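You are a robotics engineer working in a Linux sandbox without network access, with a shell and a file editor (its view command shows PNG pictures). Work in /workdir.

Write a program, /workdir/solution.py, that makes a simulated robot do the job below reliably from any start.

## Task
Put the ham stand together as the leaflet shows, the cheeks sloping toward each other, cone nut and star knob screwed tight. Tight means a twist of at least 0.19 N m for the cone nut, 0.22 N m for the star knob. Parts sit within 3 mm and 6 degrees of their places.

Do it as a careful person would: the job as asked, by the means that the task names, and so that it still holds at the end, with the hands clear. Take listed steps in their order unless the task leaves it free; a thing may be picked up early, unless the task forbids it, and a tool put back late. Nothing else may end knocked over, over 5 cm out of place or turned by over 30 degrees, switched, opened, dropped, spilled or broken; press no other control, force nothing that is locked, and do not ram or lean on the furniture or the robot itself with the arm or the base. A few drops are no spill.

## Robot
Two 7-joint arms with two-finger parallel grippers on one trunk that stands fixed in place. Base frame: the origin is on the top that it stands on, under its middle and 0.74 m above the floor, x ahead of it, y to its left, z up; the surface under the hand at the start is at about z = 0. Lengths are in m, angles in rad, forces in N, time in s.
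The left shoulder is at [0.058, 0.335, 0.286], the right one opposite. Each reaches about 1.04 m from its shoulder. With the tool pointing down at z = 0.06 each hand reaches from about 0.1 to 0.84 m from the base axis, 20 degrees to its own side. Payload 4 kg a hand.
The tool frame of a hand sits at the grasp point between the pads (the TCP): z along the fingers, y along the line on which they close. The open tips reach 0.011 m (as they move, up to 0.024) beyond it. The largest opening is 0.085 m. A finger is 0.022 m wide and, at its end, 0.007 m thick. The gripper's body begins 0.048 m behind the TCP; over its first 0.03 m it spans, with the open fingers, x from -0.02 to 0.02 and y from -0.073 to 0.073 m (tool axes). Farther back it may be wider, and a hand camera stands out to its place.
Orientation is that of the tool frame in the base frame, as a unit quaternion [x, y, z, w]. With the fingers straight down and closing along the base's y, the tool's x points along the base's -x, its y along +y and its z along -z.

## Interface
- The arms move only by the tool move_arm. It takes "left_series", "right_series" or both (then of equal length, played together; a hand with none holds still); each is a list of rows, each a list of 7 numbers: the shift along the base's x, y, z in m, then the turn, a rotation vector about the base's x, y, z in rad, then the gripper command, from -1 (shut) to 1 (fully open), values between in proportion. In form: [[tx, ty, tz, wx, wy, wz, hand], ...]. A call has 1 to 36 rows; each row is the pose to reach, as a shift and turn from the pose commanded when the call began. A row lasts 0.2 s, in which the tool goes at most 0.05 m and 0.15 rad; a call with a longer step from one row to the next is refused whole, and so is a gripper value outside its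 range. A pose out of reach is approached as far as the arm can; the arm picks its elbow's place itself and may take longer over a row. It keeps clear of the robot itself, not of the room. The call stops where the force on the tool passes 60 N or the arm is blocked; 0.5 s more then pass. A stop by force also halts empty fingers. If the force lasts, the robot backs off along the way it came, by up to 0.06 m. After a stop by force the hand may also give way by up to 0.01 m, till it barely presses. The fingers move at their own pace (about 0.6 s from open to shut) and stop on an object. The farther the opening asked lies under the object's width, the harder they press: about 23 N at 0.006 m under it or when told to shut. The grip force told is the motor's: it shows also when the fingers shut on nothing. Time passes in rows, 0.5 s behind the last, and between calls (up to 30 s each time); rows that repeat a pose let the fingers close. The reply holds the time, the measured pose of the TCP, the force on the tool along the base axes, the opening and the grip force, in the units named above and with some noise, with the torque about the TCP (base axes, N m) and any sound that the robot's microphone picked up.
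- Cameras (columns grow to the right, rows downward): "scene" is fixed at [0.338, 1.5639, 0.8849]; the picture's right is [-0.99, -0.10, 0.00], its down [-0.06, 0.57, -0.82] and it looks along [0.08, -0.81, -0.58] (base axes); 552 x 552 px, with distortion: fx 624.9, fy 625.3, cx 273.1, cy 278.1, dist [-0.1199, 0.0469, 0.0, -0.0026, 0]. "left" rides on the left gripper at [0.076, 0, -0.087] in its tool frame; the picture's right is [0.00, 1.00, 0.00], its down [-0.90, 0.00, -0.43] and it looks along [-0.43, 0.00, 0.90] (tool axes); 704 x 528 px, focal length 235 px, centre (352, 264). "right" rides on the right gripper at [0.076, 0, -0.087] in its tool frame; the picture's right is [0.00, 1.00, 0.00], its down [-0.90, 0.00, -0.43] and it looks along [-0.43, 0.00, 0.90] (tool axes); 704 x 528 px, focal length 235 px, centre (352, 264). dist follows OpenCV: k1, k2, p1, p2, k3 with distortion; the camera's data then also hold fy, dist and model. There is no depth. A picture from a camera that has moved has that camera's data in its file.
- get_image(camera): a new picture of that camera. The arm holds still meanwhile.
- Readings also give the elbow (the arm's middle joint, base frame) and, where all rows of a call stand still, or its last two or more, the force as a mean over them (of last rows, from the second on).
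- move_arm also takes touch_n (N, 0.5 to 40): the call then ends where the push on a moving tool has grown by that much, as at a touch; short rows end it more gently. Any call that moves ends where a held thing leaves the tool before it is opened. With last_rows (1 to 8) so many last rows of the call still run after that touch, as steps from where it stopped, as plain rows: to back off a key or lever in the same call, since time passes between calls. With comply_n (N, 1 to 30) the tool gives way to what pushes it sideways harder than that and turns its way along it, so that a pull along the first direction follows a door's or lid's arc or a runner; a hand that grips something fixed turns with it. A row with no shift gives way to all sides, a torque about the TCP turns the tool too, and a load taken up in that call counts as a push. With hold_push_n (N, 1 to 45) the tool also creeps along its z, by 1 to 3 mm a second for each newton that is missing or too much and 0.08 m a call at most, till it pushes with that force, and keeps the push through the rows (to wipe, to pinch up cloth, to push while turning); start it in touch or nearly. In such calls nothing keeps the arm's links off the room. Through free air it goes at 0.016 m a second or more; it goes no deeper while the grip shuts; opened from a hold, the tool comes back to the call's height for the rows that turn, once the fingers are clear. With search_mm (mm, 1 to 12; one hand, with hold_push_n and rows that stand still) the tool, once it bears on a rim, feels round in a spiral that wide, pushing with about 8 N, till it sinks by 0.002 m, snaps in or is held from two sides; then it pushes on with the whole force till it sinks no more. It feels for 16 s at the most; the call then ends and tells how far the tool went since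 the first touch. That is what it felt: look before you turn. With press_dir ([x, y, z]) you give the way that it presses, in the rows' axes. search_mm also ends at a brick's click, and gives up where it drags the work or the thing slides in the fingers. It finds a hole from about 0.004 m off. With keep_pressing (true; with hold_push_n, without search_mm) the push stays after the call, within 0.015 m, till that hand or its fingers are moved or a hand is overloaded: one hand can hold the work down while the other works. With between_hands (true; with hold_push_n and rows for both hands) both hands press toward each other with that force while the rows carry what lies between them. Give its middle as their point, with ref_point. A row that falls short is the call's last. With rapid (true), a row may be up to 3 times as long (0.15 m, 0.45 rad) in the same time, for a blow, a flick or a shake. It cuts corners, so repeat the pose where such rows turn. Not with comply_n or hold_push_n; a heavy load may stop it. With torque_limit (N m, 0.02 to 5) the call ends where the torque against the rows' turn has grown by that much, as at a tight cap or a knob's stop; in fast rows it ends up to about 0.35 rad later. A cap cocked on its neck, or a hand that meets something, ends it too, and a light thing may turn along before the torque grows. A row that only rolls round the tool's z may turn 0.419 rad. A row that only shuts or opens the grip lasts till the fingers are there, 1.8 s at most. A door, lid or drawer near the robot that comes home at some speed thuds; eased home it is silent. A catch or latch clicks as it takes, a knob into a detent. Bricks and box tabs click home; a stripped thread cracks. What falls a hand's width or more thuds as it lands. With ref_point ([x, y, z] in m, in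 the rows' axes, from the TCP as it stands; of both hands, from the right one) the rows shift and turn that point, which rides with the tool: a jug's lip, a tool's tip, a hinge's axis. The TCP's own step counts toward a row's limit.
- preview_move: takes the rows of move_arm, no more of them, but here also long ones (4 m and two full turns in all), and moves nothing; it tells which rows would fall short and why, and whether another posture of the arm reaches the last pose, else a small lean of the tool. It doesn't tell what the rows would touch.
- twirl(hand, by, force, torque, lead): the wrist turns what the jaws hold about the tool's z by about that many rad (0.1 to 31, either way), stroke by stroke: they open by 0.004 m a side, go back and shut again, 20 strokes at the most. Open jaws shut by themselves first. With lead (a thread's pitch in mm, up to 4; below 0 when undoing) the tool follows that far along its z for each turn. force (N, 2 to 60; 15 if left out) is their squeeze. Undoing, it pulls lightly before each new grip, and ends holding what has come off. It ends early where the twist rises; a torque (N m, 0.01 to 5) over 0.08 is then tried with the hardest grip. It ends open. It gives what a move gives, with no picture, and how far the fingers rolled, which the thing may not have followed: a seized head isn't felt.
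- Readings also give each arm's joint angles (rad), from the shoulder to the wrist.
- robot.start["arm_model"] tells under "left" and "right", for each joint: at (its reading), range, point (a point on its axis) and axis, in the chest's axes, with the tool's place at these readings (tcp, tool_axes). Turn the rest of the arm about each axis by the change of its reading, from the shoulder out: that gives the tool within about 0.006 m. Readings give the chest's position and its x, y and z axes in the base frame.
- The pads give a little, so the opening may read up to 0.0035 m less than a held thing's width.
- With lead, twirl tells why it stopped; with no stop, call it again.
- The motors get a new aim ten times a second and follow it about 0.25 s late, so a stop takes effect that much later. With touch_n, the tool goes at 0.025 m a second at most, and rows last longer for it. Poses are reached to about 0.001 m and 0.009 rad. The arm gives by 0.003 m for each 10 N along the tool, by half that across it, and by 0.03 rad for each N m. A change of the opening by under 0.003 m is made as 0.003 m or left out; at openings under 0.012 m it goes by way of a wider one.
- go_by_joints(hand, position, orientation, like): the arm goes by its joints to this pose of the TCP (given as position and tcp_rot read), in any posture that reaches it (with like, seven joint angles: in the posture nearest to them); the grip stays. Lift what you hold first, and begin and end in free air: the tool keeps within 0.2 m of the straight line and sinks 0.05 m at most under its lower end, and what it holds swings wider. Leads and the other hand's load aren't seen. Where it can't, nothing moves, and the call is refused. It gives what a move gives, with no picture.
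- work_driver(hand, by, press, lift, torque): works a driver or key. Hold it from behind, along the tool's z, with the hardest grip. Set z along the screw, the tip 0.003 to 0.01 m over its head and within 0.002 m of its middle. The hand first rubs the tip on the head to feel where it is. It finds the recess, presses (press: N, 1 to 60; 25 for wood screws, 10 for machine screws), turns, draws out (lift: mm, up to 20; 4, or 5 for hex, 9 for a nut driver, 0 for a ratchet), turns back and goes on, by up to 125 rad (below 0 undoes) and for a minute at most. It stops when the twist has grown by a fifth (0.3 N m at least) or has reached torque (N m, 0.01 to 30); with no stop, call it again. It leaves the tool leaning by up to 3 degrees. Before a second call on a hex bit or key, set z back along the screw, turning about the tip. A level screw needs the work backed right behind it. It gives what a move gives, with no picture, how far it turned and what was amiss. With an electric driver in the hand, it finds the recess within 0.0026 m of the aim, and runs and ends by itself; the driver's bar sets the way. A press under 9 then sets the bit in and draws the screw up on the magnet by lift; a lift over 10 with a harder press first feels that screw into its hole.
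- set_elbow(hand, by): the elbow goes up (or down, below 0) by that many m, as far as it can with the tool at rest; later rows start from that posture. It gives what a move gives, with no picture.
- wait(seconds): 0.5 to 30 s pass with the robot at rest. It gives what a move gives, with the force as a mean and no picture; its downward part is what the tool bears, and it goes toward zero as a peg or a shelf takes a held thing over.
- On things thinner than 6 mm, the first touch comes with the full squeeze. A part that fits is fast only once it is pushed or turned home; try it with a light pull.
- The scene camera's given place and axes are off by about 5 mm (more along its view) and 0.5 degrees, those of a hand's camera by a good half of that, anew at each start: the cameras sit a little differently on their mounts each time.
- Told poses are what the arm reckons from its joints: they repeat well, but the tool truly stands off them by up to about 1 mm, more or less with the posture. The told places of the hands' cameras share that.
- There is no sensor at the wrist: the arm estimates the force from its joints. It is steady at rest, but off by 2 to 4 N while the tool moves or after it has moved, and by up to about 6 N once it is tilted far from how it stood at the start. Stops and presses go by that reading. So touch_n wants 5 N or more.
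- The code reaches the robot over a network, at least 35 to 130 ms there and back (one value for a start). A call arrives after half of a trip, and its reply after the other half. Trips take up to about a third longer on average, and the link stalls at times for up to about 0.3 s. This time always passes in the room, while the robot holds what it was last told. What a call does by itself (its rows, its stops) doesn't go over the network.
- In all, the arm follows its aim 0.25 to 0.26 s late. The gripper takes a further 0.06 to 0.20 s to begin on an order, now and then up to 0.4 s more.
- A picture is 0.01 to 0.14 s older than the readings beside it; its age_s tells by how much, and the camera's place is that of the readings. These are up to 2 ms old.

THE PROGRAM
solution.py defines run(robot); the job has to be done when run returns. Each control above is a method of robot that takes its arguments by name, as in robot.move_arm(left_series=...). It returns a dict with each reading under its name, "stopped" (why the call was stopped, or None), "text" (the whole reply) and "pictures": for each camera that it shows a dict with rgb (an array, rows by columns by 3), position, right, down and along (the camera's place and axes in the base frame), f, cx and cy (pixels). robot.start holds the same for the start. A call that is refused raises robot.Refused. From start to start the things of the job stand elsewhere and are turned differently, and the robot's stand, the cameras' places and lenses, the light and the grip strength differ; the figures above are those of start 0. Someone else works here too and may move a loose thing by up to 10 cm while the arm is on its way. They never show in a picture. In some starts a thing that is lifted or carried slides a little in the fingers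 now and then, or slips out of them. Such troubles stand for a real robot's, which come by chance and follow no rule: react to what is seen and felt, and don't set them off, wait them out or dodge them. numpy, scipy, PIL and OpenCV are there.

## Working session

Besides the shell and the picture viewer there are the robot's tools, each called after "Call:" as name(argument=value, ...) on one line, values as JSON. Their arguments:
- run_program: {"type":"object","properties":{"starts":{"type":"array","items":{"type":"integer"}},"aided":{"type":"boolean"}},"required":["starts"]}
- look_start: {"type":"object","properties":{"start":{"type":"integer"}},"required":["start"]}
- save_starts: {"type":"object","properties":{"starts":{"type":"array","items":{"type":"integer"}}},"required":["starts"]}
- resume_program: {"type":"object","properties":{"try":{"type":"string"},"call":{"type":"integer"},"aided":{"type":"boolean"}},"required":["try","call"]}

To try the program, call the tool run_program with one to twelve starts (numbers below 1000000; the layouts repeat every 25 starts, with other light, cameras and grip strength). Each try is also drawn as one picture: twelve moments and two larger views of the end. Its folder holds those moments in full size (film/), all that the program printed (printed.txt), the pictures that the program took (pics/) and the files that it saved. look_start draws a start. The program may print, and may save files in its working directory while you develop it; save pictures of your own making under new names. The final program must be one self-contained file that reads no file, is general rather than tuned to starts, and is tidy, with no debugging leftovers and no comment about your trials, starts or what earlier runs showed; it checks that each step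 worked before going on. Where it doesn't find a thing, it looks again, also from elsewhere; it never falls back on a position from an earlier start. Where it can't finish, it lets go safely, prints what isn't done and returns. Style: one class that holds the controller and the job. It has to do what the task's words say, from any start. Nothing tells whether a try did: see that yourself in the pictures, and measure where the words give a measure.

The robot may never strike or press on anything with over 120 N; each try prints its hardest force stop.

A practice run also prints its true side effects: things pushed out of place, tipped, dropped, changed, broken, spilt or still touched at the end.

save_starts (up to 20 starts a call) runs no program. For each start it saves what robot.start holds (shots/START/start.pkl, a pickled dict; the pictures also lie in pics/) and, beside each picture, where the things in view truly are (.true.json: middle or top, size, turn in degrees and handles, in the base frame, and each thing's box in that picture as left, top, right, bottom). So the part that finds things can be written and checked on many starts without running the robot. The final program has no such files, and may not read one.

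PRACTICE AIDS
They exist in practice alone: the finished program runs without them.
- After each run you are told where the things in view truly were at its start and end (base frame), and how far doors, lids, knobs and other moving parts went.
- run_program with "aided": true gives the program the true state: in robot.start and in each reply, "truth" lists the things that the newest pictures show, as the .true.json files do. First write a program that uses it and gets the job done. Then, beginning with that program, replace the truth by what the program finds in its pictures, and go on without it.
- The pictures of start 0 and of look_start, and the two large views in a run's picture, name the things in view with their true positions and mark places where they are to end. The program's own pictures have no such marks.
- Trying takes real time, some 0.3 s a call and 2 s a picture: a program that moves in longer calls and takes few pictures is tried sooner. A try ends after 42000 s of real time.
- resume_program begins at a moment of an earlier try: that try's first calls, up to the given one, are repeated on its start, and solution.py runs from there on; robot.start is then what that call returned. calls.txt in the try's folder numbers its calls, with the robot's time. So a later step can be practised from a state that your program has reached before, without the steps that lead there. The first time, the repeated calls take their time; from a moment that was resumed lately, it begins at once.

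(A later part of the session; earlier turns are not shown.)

```bash
cd /workdir; cat dev/src/c_vision.py dev/src/c_visionb.py
```

```text
# ---------------------------------------------------------------- seeing

def make_view(picture):
    """A picture as a pinhole view: its told place, its lens and its brightness and colour planes."""
    rgb = np.asarray(picture["rgb"], np.uint8)
    focal, centre = picture["f"], np.array([picture["cx"], picture["cy"]]) - 0.5
    if picture.get("dist") is not None:
        lens = np.array([[focal, 0, centre[0]], [0, picture.get("fy", focal), centre[1]], [0, 0, 1]])
        ideal = np.array([[focal, 0, centre[0]], [0, focal, centre[1]], [0, 0, 1]])
        rgb = cv2.undistort(rgb, lens, np.asarray(picture["dist"], float), None, ideal)
    told = pose(picture["position"])
    axes = np.column_stack([picture["right"], picture["down"], picture["along"]])
    told[:3, :3] = Rotation.from_matrix(axes).as_matrix()
    red, green, blue = cv2.split(cv2.GaussianBlur(rgb.astype(np.float32), (0, 0), 0.7))
    planes = np.dstack([(red + green + blue) / 3, 0.9 * (red - blue), 1.1 * green - 0.55 * (red + blue)])
    return Record(rgb=rgb, planes=planes, size=np.array(rgb.shape[1::-1]), focal=focal, centre=centre, told=told,
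                  mount=np.eye(4), screens=[], cues={})


def eye_of(view):
    return view.told @ view.mount


def project(view, local):
    """Pixels of points given in the camera's frame, and whether they lie in the picture."""
    pixels = view.centre + view.focal * local[..., :2] / np.maximum(local[..., 2:], 1e-3)
    across, down = pixels[..., 0], pixels[..., 1]
    inside = (across > 3) & (across < view.size[0] - 4) & (down > 3) & (down < view.size[1] - 4)
    return pixels, inside & (local[..., 2] > 0.02)


def sample(image, pixels):
    pixels = pixels.astype(np.float32)
    return cv2.remap(image, pixels[..., 0], pixels[..., 1], cv2.INTER_LINEAR, borderMode=cv2.BORDER_REPLICATE)


def screened(points, eye, planes, skin=0.0):
    """Whether a convex solid, grown by skin, stands between each point and the eye."""
    start = points @ planes[:, :3].T + planes[:, 3] - skin
    rate = (eye - points) @ planes[:, :3].T
    crossing = -start / np.where(np.abs(rate) < 1e-12, 1e-12, rate)
    enters = np.where(rate < 0, crossing, 0).max(axis=1).clip(0)
    leaves = np.where(rate >= 0, crossing, 1).min(axis=1).clip(None, 1)
    return enters < leaves


def hidden(points, eye, screens):
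    """Whether any of the screens, each a pose, a model and a skin, stands between each point and the eye."""
    found = np.zeros(len(points), bool)
    for frame, screen, skin in screens:
        local = carry(inverse(frame), np.vstack([points, eye]))
        for planes in screen.planes:
            found |= screened(local[:-1], local[-1], planes, skin)
    return found


def visible_edges(model, place, view, spacing=3.0):
    """Points along the edges of a model that a view can show, with their directions and edge numbers."""
    eye = (inverse(place) @ eye_of(view))[:3, 3]
    middles = model.ends.mean(axis=1)
    facing = dot(model.normals, unit(eye - middles)[:, None]) > 0.02
    outline = facing[:, 0] != facing[:, 1]
    spans = model.ends[:, 1] - model.ends[:, 0]
    pixels = view.focal * length(np.cross(spans, unit(eye - middles))) / length(eye - middles)
    counts = np.where(outline | (model.sharp & facing[:, 0]), np.ceil(pixels / spacing), 0).astype(int)
    edge = np.repeat(np.arange(len(counts)), counts)
    share = (np.arange(len(edge)) - np.repeat(np.cumsum(counts) - counts, counts) + 0.5) / counts[edge]
    points = model.ends[edge, 0] + share[:, None] * spans[edge]
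    seen = project(view, carry(inverse(eye_of(view)) @ place, points))[1]
    for index, planes in enumerate(model.planes):
        seen &= (model.owner[edge] == index) | ~screened(points, eye, planes, 0.05 * MM)
    seen[seen] = ~hidden(carry(place, points[seen]), eye_of(view)[:3, 3], view.screens)
    edge = edge[seen]
    return Record(points=points[seen], along=unit(spans[edge]), edge=edge, share=share[seen],
                  weight=(pixels[edge] / counts[edge] / spacing), outline=outline[edge])


def nearest_edges(view, pixels, normals, reach):
    """For each pixel, how far along its normal the picture's edge lies, and how clear that edge is (0 to 1)."""
    steps = np.arange(-2 * int(reach) - 3, 2 * int(reach) + 4) * 0.5
    line = pixels[:, None] + steps[:, None] * normals[:, None]
    aside = normals[:, None, ::-1] * (1, -1)
    profile = sum(sample(view.planes, line + shift * aside) for shift in (-1, 0, 1)) / 3
    slope = length(profile[:, 2:] - profile[:, :-2])
    before, peak, after = slope[:, :-2], slope[:, 1:-1], slope[:, 2:]
    contrast = peak / (profile[:, 2:-2, 0] + 40)
    clear = np.where((peak > before) & (peak >= after), contrast ** 2 / (contrast ** 2 + 0.035 ** 2), 0)
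    merit = clear * contrast ** 0.25 * np.exp(-0.5 * (steps[2:-2] / (0.7 * reach)) ** 2)
    best = np.arange(len(pixels)), merit.argmax(axis=1)
    bend = np.minimum(before[best] - 2 * peak[best] + after[best], -1e-6)
    between = (0.25 * (before[best] - after[best]) / bend).clip(-0.25, 0.25)
    return steps[2:-2][best[1]] + between, clear[best]


def edge_terms(model, place, view, reach):
    """Gaps between a model's edges and the picture's, and their rates for a twist of the camera."""
    edges = visible_edges(model, place, view)
    if len(edges.points) < 5:
        return None
    frame = inverse(eye_of(view)) @ place
    local = carry(frame, edges.points)
    pixels = project(view, local)[0]
    normals = unit(project(view, carry(frame, edges.points + 1e-4 * edges.along))[0] - pixels)[:, ::-1] * (1, -1)
    edges.gap, edges.clear = nearest_edges(view, pixels, normals, reach)
    depth = local[:, 2:]
    pull = view.focal / depth * np.column_stack([normals, -dot(normals, local[:, :2] / depth)])
    edges.rates = np.hstack([pull, np.cross(local, pull)])
    edges.pixels, edges.across = pixels, normals
    return edges


def twist_map(frame):
    """Takes a twist (shift, turn) about a frame's origin and axes into the frame's parent."""
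    axes, origin = frame[:3, :3], frame[:3, 3]
    return np.block([[axes, np.cross(origin, axes.T).T], [np.zeros((3, 3)), axes]])


def fit(model, place, views, freedom, pivot=None, reaches=(6, 4, 3, 2, 2, 2), calibrate=False):
    """Moves a model till its edges lie on those of the views.

    freedom gives the doubt of the first guess, as three shifts and three turns about pivot.
    With calibrate, the mount that the views share is corrected too.
    Returns the place and the share of its edges that the pictures confirm.
    """
    pivot = pose(place[:3, 3]) if pivot is None else pivot
    doubt = np.concatenate([freedom, MOUNT_DOUBT if calibrate else []])
    moved, support = np.zeros(len(doubt)), 0.0
    for reach in reaches:
        rates, gaps, weights, clear = [], [], [], []
        for view in views:
            terms = edge_terms(model, place, view, reach)
            if terms is not None:
                own = terms.rates @ twist_map(inverse(eye_of(view)) @ pivot)
                rates.append(np.hstack([own, -terms.rates]) if calibrate else own)
                gaps.append(terms.gap)
                weights.append(terms.weight)
                clear.append(terms.clear)
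        if not rates:
            return place, 0.0
        rates, (gaps, weights, clear) = np.vstack(rates) * doubt, map(np.concatenate, (gaps, weights, clear))
        step = np.zeros(len(doubt))
        for scale in (reach, 0.5 * reach, 0.3 * reach, 0.3 * reach):
            trust = weights * clear / (1 + ((gaps - rates @ step) / scale) ** 2) ** 2
            step = np.linalg.solve(rates.T * trust @ rates + np.eye(len(doubt)), rates.T @ (trust * gaps) - moved)
        moved += step
        support = np.average(clear * np.exp(-0.5 * (gaps - rates @ step) ** 2), weights=weights)
        step = step * doubt
        place = pivot @ pose(step[:3], step[3:6]) @ inverse(pivot) @ place
        if calibrate:
            views[0].mount[:] = views[0].mount @ pose(step[6:9], step[9:])
    return place, support


MOUNT_DOUBT = (0.004, 0.004, 0.004, 0.008, 0.008, 0.008)


# ---------------------------------------------------------------- searching

# Each material's warmth, greenness and lightness, as logarithms against the table's, and their spreads.
MATERIALS = {
    "table": ((-0.01, 0.0, -0.02), (0.05, 0.011, 0.13)),
    "shade": ((-0.11, -0.003, -0.45), (0.07, 0.012, 0.3)),
    "walnut": ((0.53, -0.06, -0.35), (0.17, 0.02, 0.35)),
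    "beech": ((0.63, 0.07, -0.1), (0.18, 0.035, 0.45)),
    "brass": ((0.62, 0.18, -0.1), (0.22, 0.045, 0.45)),
    "blue": ((-0.56, -0.065, -0.4), (0.13, 0.025, 0.5)),
    "paper": ((0.06, 0.005, 0.3), (0.07, 0.015, 0.18)),
    "steel": ((-0.09, -0.022, 0.25), (0.08, 0.015, 0.25)),
    "black": ((-0.08, -0.027, -0.7), (0.07, 0.017, 0.35)),
}
SLANTS = 12


def read_cues(view):
    """Notes how much each pixel looks like each material, and how far it is from an edge of each slant."""
    red, green, blue = cv2.split(np.log(cv2.GaussianBlur(view.rgb.astype(np.float32), (0, 0), 1.0) + 6))
    tones = np.dstack([red - blue, green - (red + blue) / 2, (red + green + blue) / 3])
    grey = (np.abs(tones - (0.02, 0.015, 4.9)) < (0.3, 0.07, 0.55)).all(axis=2)
    tones -= np.median(tones[grey], axis=0) if grey.any() else (0.02, 0.015, 4.9)
    fits = {name: (1 + (((tones - np.float32(mean)) / np.float32(spread)) ** 2).sum(axis=2) / 6) ** -4
            for name, (mean, spread) in MATERIALS.items()}
    total = sum(fits.values()) + 0.01
    view.cues.update({name: each / total for name, each in fits.items()})

    across, down = (cv2.Sobel(view.planes, -1, *axis) / (4 * view.planes[..., :1] + 160) for axis in ((1, 0), (0, 1)))
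    slant = np.arctan2(2 * dot(across, down), dot(across, across) - dot(down, down)) / 2
    slope = 1000 * np.sqrt(dot(across, across) + dot(down, down))
    edges = cv2.Canny(np.int16(slope * np.cos(slant)), np.int16(slope * np.sin(slant)), 35, 60, L2gradient=True) > 0
    alike = [edges & (np.cos(2 * (slant - index * np.pi / SLANTS)) > np.cos(0.62)) for index in range(SLANTS)]
    view.cues["edges"] = np.float16([cv2.distanceTransform(np.uint8(~each), cv2.DIST_L2, 3).clip(0, 99) for each in alike])


def rays_of(view, across, down):
    return np.stack([across - view.centre[0], down - view.centre[1], np.full(across.shape, view.focal)], -1) / view.focal


def depth_map(view):
    """For every second pixel, the depth of the nearest among the view's screens."""
    depth = np.full(view.size[::-1] // 2, np.inf, np.float32)
    for frame, screen, skin in view.screens:
        local = inverse(eye_of(view)) @ frame
        for corners, planes in zip(screen.solids, screen.planes):
            corners, planes = carry(local, corners), np.float32(planes @ inverse(local))
            pixels = project(view, corners)[0] / 2
            low, high = (np.clip(end, 0, view.size // 2).astype(int) for end in (pixels.min(0) - 3, pixels.max(0) + 4))
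            if corners[:, 2].max() > 0.02:
                rates = np.float32(rays_of(view, *2 * np.mgrid[low[1]:high[1], low[0]:high[0]][::-1])) @ planes[:, :3].T
                crossing = (skin - planes[:, 3]) / np.where(rates == 0, 1e-9, rates)
                enters, leaves = np.where(rates < 0, crossing, 0).max(-1), np.where(rates >= 0, crossing, 9).min(-1)
                patch = depth[low[1]:high[1], low[0]:high[0]]
                np.minimum(patch, np.where(enters < leaves, enters, np.inf), out=patch)
    return depth


@functools.cache
def aspects(name):
    """How a kind of thing looks from all sides: points on its edges, on its faces and just beside its outline."""
    kind, chance = KINDS[name], np.random.default_rng(0)
    heights, angles = np.linspace(-0.993, 0.993, 150), 2.4 * np.arange(150)
    sides = np.column_stack([np.sqrt(1 - heights ** 2) * np.cos(angles), np.sqrt(1 - heights ** 2) * np.sin(angles), heights])
    distance, found = 0.25 + kind.radius, []
    for side in sides:
        eye = pose(kind.middle + distance * side, Rotation.align_vectors([-side], [Z])[0].as_rotvec())
        view = Record(told=eye, mount=np.eye(4), size=np.array([160, 160]), centre=np.array([80, 80]), screens=[],
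                      focal=60 * 0.25 / kind.radius)
        edges = visible_edges(kind.model, np.eye(4), view, 1.5)
        weights = np.cumsum(edges.weight * (1 + edges.outline))
        chosen = chance.permutation(np.searchsorted(weights, (np.arange(64) + 0.5) / 64 * weights[-1]))
        view.screens = [(np.eye(4), kind.model, 0)]
        depth = depth_map(view).clip(0, 9)
        margin = np.ones((2 * int(2 + 0.05 / kind.radius) + 1,) * 2)
        wider, widest = cv2.erode(depth, np.ones((3, 3))), cv2.erode(depth, margin)
        patches = []
        for mask in (depth < 9, (widest < 9) & (wider == 9)):
            rows, columns = np.argwhere(mask)[chance.permutation(np.linspace(0, mask.sum() - 1, 32).astype(int))].T
            reach = np.where(depth < 9, depth, widest)[rows, columns, None]
            patches.append(carry(eye, rays_of(view, 2 * columns, 2 * rows) * reach))
        found.append((edges.points[chosen], edges.along[chosen], *patches))
    edges, along, within, beside = map(np.float32, zip(*found))
    return Record(sides=np.float32(sides), edges=edges, along=along, within=within, beside=beside)


def probe(view, local):
    """The pixels of points in the camera's frame, and whether the view shows them."""
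    pixels, inside = project(view, local)
    columns, rows = np.moveaxis(np.where(inside[..., None], pixels + 0.5, 0).astype(np.intp), -1, 0)
    return rows, columns, inside & (local[..., 2] < view.depth[rows // 2, columns // 2] - 0.002)


def likeness(kind, places, views, blur, count=64, benefit=0.0):
    """How well a thing at each of these places agrees with the views: near 1 if wholly, near 0 if by chance.

    What the views hardly show is given the benefit as its value.
    """
    looks = aspects(kind.name)
    sums, weights = np.zeros((2, 3, len(places)))
    for view in views:
        frames = np.float32(inverse(eye_of(view)) @ places)
        middles = carry(frames, np.float32([kind.middle]))[:, 0]
        scale = view.focal / np.maximum(middles[:, 2], 0.05)
        near = (np.abs(project(view, middles)[0] - view.centre) < view.centre + (scale * kind.radius)[:, None]).all(1)
        frames, scale = frames[near], scale[near]
        side = np.argmin(np.einsum("ni,nij->nj", middles[near], frames[:, :3, :3]) @ looks.sides.T, axis=1)

        local = carry(frames, looks.edges[side, :count])
        along = looks.along[side, :count] @ np.swapaxes(frames[:, :3, :3], 1, 2)
        along = along[..., :2] * local[..., 2:] - local[..., :2] * along[..., 2:]
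        slants = np.rint(heading(along) * (SLANTS / np.pi) + SLANTS // 2).astype(np.intp) % SLANTS
        rows, columns, shown = probe(view, local)
        gaps = np.float32(view.cues["edges"][slants, rows, columns]) / np.float32(1 + blur * scale[:, None])
        findings = [(1 / (1 + gaps ** 2), shown)]
        for points in (looks.within, looks.beside):
            rows, columns, shown = probe(view, carry(frames, points[side, :count // 2]))
            findings.append((view.cues[kind.colour][rows, columns], shown))
        for index, (values, shown) in enumerate(findings):
            sums[index, near] += (values * shown).mean(axis=1) * scale
            weights[index, near] += shown.mean(axis=1) * scale
    edges, within, beside = (sums + 150 * benefit) / (weights + 150)
    return 0.6 * edges + 0.4 * (within - 0.6 * beside)


def distinct(kind, places, scores, count):
    """The best places, leaving out those that lie close to a better one."""
    order = np.argsort(-scores)[:60 * count]
    corners = np.vstack([kind.middle, kind.middle + 0.6 * kind.radius * (Z if kind.round else np.eye(3))])
    marks, chosen = carry(places[order], corners), []
    while len(order) and len(chosen) < count:
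        chosen.append(order[0])
        far = length(marks - marks[0]).max(axis=1) > 0.35 * kind.radius
        order, marks = order[far], marks[far]
    return places[chosen]


def climb(kind, places, views, freedom, chance):
    """Lets the most promising guesses grope their way to the best agreement. Returns a few, the best one first.

    freedom weighs the shifts along and the turns about the base's axes by which they may move.
    """
    size = 0.004 + 0.1 * min(kind.radius, 0.12)
    places = distinct(kind, places, likeness(kind, places, views, size, 32), 60)
    for stage in range(12):
        blur = size * 0.8 ** stage
        steps = chance.normal(size=(20, len(places), 6)) * blur * np.repeat([1, 1.6 / kind.radius], 3) * freedom
        steps *= chance.uniform(size=steps.shape) < np.linspace(0, 1, 20)[:, None, None] ** 0.5
        middles = carry(places, kind.middle[None])[:, 0]
        tried = pose(middles + steps[..., :3], steps[..., 3:]) @ pose(-middles) @ places
        scores = likeness(kind, tried.reshape(-1, 4, 4), views, 0.7 * blur).reshape(20, -1)
        places = distinct(kind, tried[scores.argmax(axis=0), np.arange(len(places))], scores.max(axis=0),
                          max(4, int(60 * 0.75 ** stage)))
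    return places


def variants(kind, places):
    """Some guesses, the best two of them turned end for end, and the best one slid along its length."""
    middles = carry(places[:2], kind.middle[None])[:, 0]
    slid = places[0] @ pose(kind.radius * np.outer((-0.12, -0.06, 0.06, 0.12), X))
    return places if kind.round else np.vstack([places, pose(middles, np.pi * Z) @ pose(-middles) @ places[:2], slid])


def settle(kind, places, views, freedom, pivot=None, known=()):
    """Fits a few guesses to the edges. Returns the best one and its merit.

    A close call goes to the first guess, or to one that lies near a known place.
    """
    fitted, support = map(np.array, zip(*(fit(kind.model, place, views, freedom, pivot) for place in places)))
    merits = likeness(kind, fitted, views, 0.5 * MM) * (0.4 + support)
    ways = [min((length(shift) + 0.03 * turn for shift, turn, _ in (misfit(kind, each, place) for place in known)), default=0)
            for each in fitted]
    best = np.argmax(merits + 0.02 * (np.arange(len(merits)) == 0) - 8 * np.array(ways))
    idle_turn = kind.round * turn_between(np.eye(4), inverse(fitted[best]) @ places[0])[2]
    return fitted[best] @ spin(idle_turn), merits[best]


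def on_table(spots, radius, views):
    """Whether the views show some of the table's top at a radius round these spots."""
    rings, top, seen = np.float32(spots[:, None] + ring(radius, 0, 6)), 0, 0
    for view in views:
        rows, columns, shown = probe(view, carry(np.float32(inverse(eye_of(view))), rings))
        top += (shown * (view.cues["table"] + view.cues["shade"])[rows, columns]).sum(axis=1)
        seen += shown.sum(axis=1)
    return top >= 0.15 * seen
```

```bash
cd /workdir; cat dev/src/d_motion.py dev/src/e_control.py
```

```text
# ---------------------------------------------------------------- the arms

HANDS = ("left", "right")
UPPER_ARM, FOREARM, WRIST_TO_TCP, FULL_OPENING = 0.4208, 0.3143, 0.3095, 0.085
CAMERA = pose((0.076, 0, -0.087), (0, -0.442, 0)) @ spin(np.pi / 2)
MAST = hulls([lathe((52, 0), (52, 90), count=12), box((-160, 60), 64, (85, 120)),
              np.vstack([box((-45, 5), 30, (110, 120)), box((-300, -170), 60, (690, 700))])])
COLUMN = hulls([lathe((55, 0), (55, 345), count=12)])


def posture(shoulder, tools):
    """Elbow, wrist and last joint of an arm with its elbow up, and its slack: below 0 it is out of its range."""
    along = tools[..., :3, 2]
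    wrist = tools[..., :3, 3] - WRIST_TO_TCP * along
    stretch, line = length(wrist - shoulder), unit(wrist - shoulder)
    side = unit(np.cross(Z, line))
    out = (UPPER_ARM ** 2 - FOREARM ** 2 + stretch ** 2) / (2 * stretch)
    rise = np.sqrt((UPPER_ARM ** 2 - out ** 2).clip(0))
    elbow = shoulder + out[..., None] * line + rise[..., None] * np.cross(line, side)
    forearm = unit(wrist - elbow)
    hinge = unit(np.cross(forearm, along))
    bend, twist = np.arccos(dot(forearm, along).clip(-1, 1)), np.arccos(dot(side, hinge).clip(-1, 1))
    roll = np.arctan2(dot(np.cross(hinge, -tools[..., :3, 1]), along), dot(hinge, -tools[..., :3, 1]))
    slack = np.min([(0.730 - stretch) / 0.04, (stretch - 0.25) / 0.04, (bend - 0.25) / 0.25, (1.98 - bend) / 0.25,
                    (2.0 - twist) / 0.4, (2.9 - np.abs(roll)) / 0.4, (2.5 - np.abs(heading(line))) / 0.4,
                    (dot(elbow - shoulder, np.cross(side, Z)) - 0.03) / 0.05,
                    (length((wrist - shoulder)[..., :2]) - 0.13) / 0.06], axis=0)
    return Record(elbow=elbow, wrist=wrist, roll=roll, slack=slack)


def to_polar(shoulder, tool):
    """A tool pose as the wrist's bearing and distance, the TCP's height, the tool's lean (2) and its roll."""
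    arm = posture(shoulder, tool)
    bearing = heading(arm.wrist - shoulder)
    local = (spin(-bearing) @ tool)[:3, :3]
    lean = unit(np.cross(-Z, local[:, 2])) * np.arccos(np.clip(-local[2, 2], -1, 1))
    roll = heading(Rotation.from_rotvec(-lean).apply(local[:, 0]))
    roll -= 2 * np.pi * np.round((roll + arm.roll) / (2 * np.pi))
    return np.array([bearing, length((arm.wrist - shoulder)[:2]), tool[2, 3], lean[0], lean[1], roll])


def from_polar(shoulder, polar):
    tools = spin(polar[:, 0]) @ pose(turn=polar[:, [3, 4, 4]] * (1, 1, 0)) @ spin(polar[:, 5]) @ spin(np.pi, X)
    outward = np.column_stack([np.cos(polar[:, 0]), np.sin(polar[:, 0])])
    tools[:, :2, 3] = shoulder[:2] + polar[:, 1:2] * outward + WRIST_TO_TCP * tools[:, :2, 2]
    tools[:, 2, 3] = polar[:, 2]
    return tools


def polar_span(change):
    """About how far the hand moves, in m, for a change of polar coordinates."""
    return length(change * (0.6, 1, 1, 0.3, 0.3, 0.2))


def polar_path(stations):
    legs = [np.linspace(start, end, int(polar_span(end - start) / 0.012) + 2)[1:]
            for start, end in zip(stations, stations[1:])]
    return np.vstack([stations[0], *legs])


def detours(first, last, chance):
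    """Stations between two polar poses: the direct way, ways at several heights, then ways drawn by chance."""
    def lifted(polar, height):
        height = max(height, polar[2])
        rise = height + WRIST_TO_TCP * np.cos(length(polar[3:5])) - 0.286
        nearest = 0.08 + np.sqrt(max(FOREARM ** 2 - (UPPER_ARM - rise) ** 2, 0))
        farthest = np.sqrt(max(0.72 ** 2 - rise ** 2, 0.04))
        return np.array([polar[0], np.clip(polar[1], nearest, farthest), height, *polar[3:]])

    yield [first, last]
    for height in (0.3, 0.38, 0.46, 0.24, 0.19, 0.14, 0.0):
        yield [first, lifted(first, height), lifted(last, height), last]
    while True:
        middle = first + chance.uniform(size=6) * (last - first) + chance.normal(size=6) * (0.2, 0.1, 0, 0.2, 0.2, 0.3)
        heights = chance.uniform(0.1, 0.55) * chance.uniform(0.3, 1, size=3)
        yield [first, lifted(first, heights[0]), lifted(middle, heights[1]), lifted(last, heights[2]), last]


def paced(tools, step):
    """Rows along a path, at most a step apart, that start and end gently."""
    tools = np.array(tools)
    ways = np.maximum(length(np.diff(tools[:, :3, 3], axis=0)), length(turn_between(tools[:-1], tools[1:])) / 3)
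    along = np.append(0, np.cumsum(ways + 1e-9))
    count = int(along[-1] / step) + 3
    speeds = np.minimum(np.minimum(np.arange(count), np.arange(count)[::-1]) + 1, 3)
    at = (np.cumsum(speeds) / speeds.sum() * along[-1]).clip(None, along[-1])
    turns = Slerp(along, Rotation.from_matrix(tools[:, :3, :3]))(at).as_rotvec()
    return pose(np.column_stack([np.interp(at, along, tools[:, axis, 3]) for axis in range(3)]), turns)


def straight(start, end, step=0.01):
    """Poses from one to another, the first left out."""
    shift, turn = end[:3, 3] - start[:3, 3], turn_between(start, end)
    count = int(max(length(shift) / step, length(turn) / (4 * step))) + 1
    share = np.arange(1, count + 1)[:, None] / count
    tools = pose(turn=share * turn) @ start
    tools[:, :3, 3] = start[:3, 3] + share * shift
    return tools


def hand_balls(opening):
    """The hand as balls (x, y, z, radius) in the tool's frame."""
    tip, half = fingertip(opening), opening / 2
    balls = [(0, 0, z, 0.04) for z in (-0.11, -0.14, -0.17, -0.2, -0.24)]
    balls += [(0, 0, -0.3, 0.06), (0.083, 0, -0.095, 0.026), (-0.038, 0, -0.095, 0.028), (0.068, 0, -0.149, 0.022)]
    for side in (1, -1):
        balls += [(0, side * 0.02, -0.07, 0.022), (0.068, side * 0.03, -0.149, 0.022)]
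        balls += [(x, side * (half + y), tip, 0) for x in (-0.0105, 0.0105) for y in (0, 0.007)]
        balls += [(x, side * (half + 0.004), tip - back, 0.004)
                  for x in (-0.007, 0, 0.007) for back in (0.004, 0.012, 0.02, 0.028)]
        knuckles = np.linspace((half + 0.013, tip - 0.038), (0.054 + 0.12 * opening, -0.06 - 0.2 * opening), 5)
        balls += [(x, side * y, z, 0.01) for x in (-0.01, 0.01) for y, z in knuckles]
    return np.array(balls)


def hand_screens(opening):
    """The hand as solids that hide things from its own camera."""
    tip, half = fingertip(opening) / MM, opening / 2 / MM
    finger = [box(23, (half + 1.5, half + 8), (tip - 38, tip + 1)),
              np.vstack([box(16, (half + 7, half + 11), (tip - 6, tip)), box(22, (half + 4, half + 17), (tip - 52, tip - 36))]),
              np.vstack([box(39, (half - 5, half + 7), (tip - 52, tip - 46)), box(39, (6, 20), (-95, -85))]),
              np.vstack([box(30, (half + 5, half + 29), (tip - 56, tip - 46)), box(30, (20, 78), (-110, -80))])]
    palm = np.vstack([box(34, 34, (-60, -52)), ring(38, -110, 8), ring(38, -76, 8)])
    return hulls([palm] + [solid * (1, side, 1) for solid in finger for side in (1, -1)])


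def limb_balls(shoulder, elbow, wrist):
    """Balls along an arm from its shoulder to its wrist, wider about the elbow, whose place is less sure."""
    share = np.linspace(0.15, 1, 7)[:, None]
    elbow, wrist = elbow[..., None, :], wrist[..., None, :]
    centres = np.concatenate([shoulder + share * (elbow - shoulder), wrist + share * (elbow - wrist)], axis=-2)
    return centres, 0.05 + 0.025 * np.tile(share[:, 0], 2)


def obstacle(frame, model):
    corners = np.vstack(model.solids)
    middle = (corners.min(axis=0) + corners.max(axis=0)) / 2
    return Record(planes=[planes @ inverse(frame) for planes in model.planes], middle=carry(frame, middle[None])[0],
                  radius=length(corners - middle).max())


def clearance(centres, radii, obstacles, far=0.05):
    """For each set of balls, the least gap to the table and to the obstacles, up to far."""
    radii = np.broadcast_to(radii, centres.shape[:-1])
    gaps = np.minimum(centres[..., 2] - radii, far)
    for each in obstacles:
        near = length(centres - each.middle) < each.radius + radii + far
        if near.any():
            points = np.vstack([centres[near].T, np.ones(near.sum())])
            depth = np.min([(planes @ points).max(axis=0) for planes in each.planes], axis=0)
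            gaps[near] = np.minimum(gaps[near], depth - radii[near])
    return gaps.min(axis=-1)


# ---------------------------------------------------------------- the controller and the job

STAND_OFF, HOVER, RELEASE, CATCH, REGRIP_COST = 0.08, 0.008, 0.009, 0.0007, 4.0
DOUBTFUL, LIKELY, SURE = 0.3, 0.42, 0.7
FLAT, LYING = (0.004, 0.004, 0.00003, 0.001, 0.001, 0.05), (0.004, 0.004, 0.002, 0.01, 0.01, 0.05)
LOOSE = (0.004, 0.004, 0.004, 0.05, 0.05, 0.05)
NUDGED, UPSET = (0.003, 0.003, 0.006, 0.03, 0.03, 0.1), (0.008, 0.008, 0.01, 0.25, 0.25, 0.2)
GRIPPED, SLIDING = (0.003, 0.001, 0.003, 0.02, 0.05, 0.02), (0.01, 0.0005, 0.01, 0.02, 0.3, 0.02)


class HamStand:
    """Finds the parts of the ham stand and puts them together as the leaflet shows."""

    def __init__(self, robot):
        self.robot, self.state = robot, robot.start
        chest = np.array(robot.start["chest position"])
        self.shoulders = {hand: chest + np.array(robot.start["arm_model"][hand]["point"][0]) * (1, 1, 0)
                          for hand in HANDS}
        self.jaws = {hand: FULL_OPENING for hand in HANDS}
        self.loads = {hand: None for hand in HANDS}
        self.mounts = {camera: np.eye(4) for camera in HANDS + ("scene",)}
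        self.calibrated, self.working, self.screwed = set(), None, {}
        self.things, self.built, self.tried_grips = {}, {}, []
        self.unseen = [obstacle(np.eye(4), hulls([box(3000, 3000, (0, 270))]))]
        self.chance = np.random.default_rng(0)

    # ------------------------------------------------------------ readings and plain moves

    @staticmethod
    def require(condition, trouble):
        if not condition:
            raise RuntimeError(trouble)

    def order(self, control, **arguments):
        self.state = {**self.state, **getattr(self.robot, control)(**arguments)}
        return self.state["stopped"]

    def tool(self, hand):
        return pose(self.state[hand + "_position"], Rotation.from_quat(self.state[hand + "_tcp_rot"]).as_rotvec())

    def opening(self, hand):
        return self.state[hand + "_gripper_width"]

    def force(self, hand):
        return np.array(self.state[hand + "_wrist_force"])

    def rows(self, hand, moves, **options):
        """One call of move_arm; moves are shifts and turns from where the hand stands."""
        command = 2 * self.jaws[hand] / FULL_OPENING - 1
        series = [[*map(float, move), float(command)] for move in moves]
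        stopped = self.order("move_arm", **{hand + "_series": series}, **options)
        load = self.loads[hand]
        if load:
            load.thing.place = self.tool(hand) @ load.place
            if self.opening(hand) < 0.0012 or "left the tool" in (stopped or ""):
                self.loads[hand] = None
                load.thing.place[2, 3] -= lowest(load.thing.kind, load.thing.place)
                raise RuntimeError(f"the {load.thing.name} slipped out of the fingers")
        return stopped

    def play(self, hand, tools, rest=0, **options):
        """Runs the tool through poses, and lets it rest at the last one for some rows."""
        tools = np.vstack([tools, *[tools[-1:]] * rest])
        for leg in np.array_split(tools, len(tools) // 36 + 1):
            start = self.tool(hand)
            if stopped := self.rows(hand, np.hstack([leg[:, :3, 3] - start[:3, 3], turn_between(start, leg)]), **options):
                return stopped
        return None

    def glide(self, hand, goal, step=0.015, rest=0, **options):
        """Moves the tool straight to a pose nearby."""
        start = self.tool(hand)
        return self.play(hand, paced([start, *straight(start, goal)], step), rest, **options)

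    def nudge(self, hand, shift, step=0.005, rest=0, **options):
        """Shifts the pose that was last commanded, which under load is not quite the one that is read."""
        count = min(int(length(shift) / step) + 1, 30)
        moves = [np.append(shift * row / count, (0, 0, 0)) for row in range(1, count + 1)]
        return self.rows(hand, moves + moves[-1:] * rest, **options)

    def set_jaws(self, hand, opening):
        self.jaws[hand] = float(np.clip(opening, 0, FULL_OPENING))
        self.rows(hand, np.zeros((2, 6)))

    # ------------------------------------------------------------ moving through the room

    def arm_solids(self, hand):
        shoulder, tool = self.shoulders[hand], self.tool(hand)
        joints = [shoulder * (1, 1, 0), shoulder, np.array(self.state[hand + "_elbow"]),
                  *carry(tool, np.outer((-WRIST_TO_TCP, -0.05), Z))]
        limbs = [np.vstack([ball(size) + end / MM for end in ends])
                 for size, ends in zip((60, 65, 60, 100), zip(joints, joints[1:]))]
        return hulls(limbs + [carry(tool, box(50, 150, (-60, 25)) * MM) / MM])

    def obstacles(self, hand, without=()):
        """What an arm has to keep clear of: the mast, the other arm unless that will make way, and the known things."""
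        other, carried = HANDS[hand == "left"], [load.thing.name for load in self.loads.values() if load]
        arm = (pose(self.shoulders[other] * (1, 1, 0)), COLUMN) if other == self.working else (np.eye(4), self.arm_solids(other))
        return [obstacle(np.eye(4), MAST), obstacle(*arm)] + [
            obstacle(thing.place, thing.kind.bulk) for thing in self.things.values()
            if thing.name not in (*without, *carried)]

    def room(self, hand, tools, balls, obstacles):
        """For each tool pose, the least gap that the hand and its arm keep, and the slack of the arm's joints."""
        shoulder = self.shoulders[hand]
        arm = posture(shoulder, tools)
        gaps = np.full(arm.slack.shape, -1.0)
        able = arm.slack > -0.3
        gaps[able] = np.minimum(
            clearance(carry(tools[able], balls[:, :3]), balls[:, 3],
                      obstacles + self.unseen + [obstacle(pose(shoulder * (1, 1, 0)), COLUMN)]),
            clearance(*limb_balls(shoulder, arm.elbow[able], arm.wrist[able]), obstacles))
        return gaps, arm.slack

    def body(self, hand):
        """The hand and what it carries, as balls in the tool's frame."""
        load = self.loads[hand]
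        balls = hand_balls(self.opening(hand))
        if load:
            points = carry(load.place, load.thing.kind.outline)
            balls = np.vstack([balls, np.column_stack([points, np.zeros(len(points))])])
        return balls

    def route(self, hand, goal):
        """The cheapest clear path to a tool pose: high with an empty hand, low with a load that might fall."""
        shoulder, start = self.shoulders[hand], self.tool(hand)
        first, last = to_polar(shoulder, start), to_polar(shoulder, goal)
        balls, obstacles = self.body(hand), self.obstacles(hand)
        end_gaps, end_slack = self.room(hand, np.array([start, goal]), balls, obstacles)
        best, least, patience = None, np.inf, 400
        for count, stations in enumerate(detours(first, last, self.chance)):
            if count > patience:
                break
            polar = polar_path(stations)
            tools, along = from_polar(shoulder, polar), np.append(0, np.cumsum(polar_span(np.diff(polar, axis=0))))
            to_ends = np.array([along, along[-1] - along])
            needed = (end_slack[:, None].clip(None, 0) - 0.02 + 3 * to_ends).min(axis=0).clip(None, 0)
            if along[-1] > least or (posture(shoulder, tools).slack < needed).any():
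                continue
            gaps = self.room(hand, tools, balls, obstacles)[0]
            wanted = (end_gaps[:, None] - 0.003 + 0.15 * to_ends).min(axis=0).clip(None, 0.02)
            if (gaps < wanted.clip(None, 0.005)).any():
                continue
            lack = (wanted - gaps).max().clip(0)
            low = (carry(tools, balls[:, :3])[..., 2] - balls[:, 3]).min(axis=1)
            fall = (low.max() - max(0.08, low[0], low[-1])).clip(0) if self.loads[hand] else 0
            sideways = length(np.diff(tools[:, :2, 3], axis=0))
            height_cost = 6 * (low - 0.06).clip(0) if self.loads[hand] else 25 * (0.22 - low).clip(0)
            cost = along[-1] + 200 * lack + 10 * fall + sideways @ (height_cost + 100 * (0.05 - gaps))[1:]
            if cost < least:
                best, least = tools, cost
                patience = 200 if fall > 0.03 else 60 if lack else 12
        return best

    def raise_elbow(self, hand):
        """Brings the elbow back up, where the paths were planned for it."""
        if length(posture(self.shoulders[hand], self.tool(hand)).elbow - self.state[hand + "_elbow"]) > 0.05:
            self.order("set_elbow", hand=hand, by=0.3)

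    def unwind(self, hand):
        """Brings an arm whose joints have wound up back into its plain posture, high above the work."""
        angles, shoulder = self.state[hand + "_joint angles"], self.shoulders[hand]
        if max(abs(angles[2]), abs(angles[4]) - 0.8) > 1.6:
            self.glide(hand, pose(max(0.42 - self.tool(hand)[2, 3], 0) * Z) @ self.tool(hand), 0.03)
            bearing = heading(self.tool(hand)[:3, 3] - shoulder)
            tool = from_polar(shoulder, np.array([[bearing, 0.42, 0.45, 0, 0, 0]]))[0]
            self.order("go_by_joints", hand=hand, position=tool[:3, 3].tolist(),
                       orientation=Rotation.from_matrix(tool[:3, :3]).as_quat().tolist(),
                       like=[float(bearing if hand == "right" else -bearing), 0.3, 0, 1.3, 0, 1.5, 0])

    def travel(self, hand, goal):
        """Takes the hand through free air to a pose and lets it settle there. Tells whether it arrived."""
        for _ in range(4):
            self.raise_elbow(hand)
            self.unwind(hand)
            path = self.route(hand, goal)
            if path is None:
                return False
            path = paced(path, 0.03 if self.loads[hand] else 0.04)
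            for leg in np.array_split(path, len(path) // 16 + 1):
                if self.play(hand, leg) or apart(self.tool(hand), leg[-1]) > 0.006:
                    break
                self.raise_elbow(hand)
            if apart(self.tool(hand), goal) < 0.006:
                self.play(hand, goal[None], rest=1)
                return True
        return False

    def wake(self, hand):
        """Lifts a hand from where it starts, and rolls its wrist away from the end of its range."""
        tool = self.tool(hand)
        self.glide(hand, pose(max(0.36 - tool[2, 3], 0) * Z) @ tool, 0.03)
        roll = self.state[hand + "_joint angles"][6] * (1 if hand == "left" else -1)
        self.glide(hand, self.tool(hand) @ spin(np.clip(roll, -1.5, 1.5) - roll), 0.04)

    def park(self, hand):
        """Puts an idle hand out of the way, high up at its own side."""
        shoulder, side = self.shoulders[hand], 1 if hand == "left" else -1
        return any(self.travel(hand, from_polar(shoulder, np.array([[side * bearing, 0.42, 0.42, 0, 0, 0]]))[0])
                   for bearing in (1.3, 0.9, 0.5))
```

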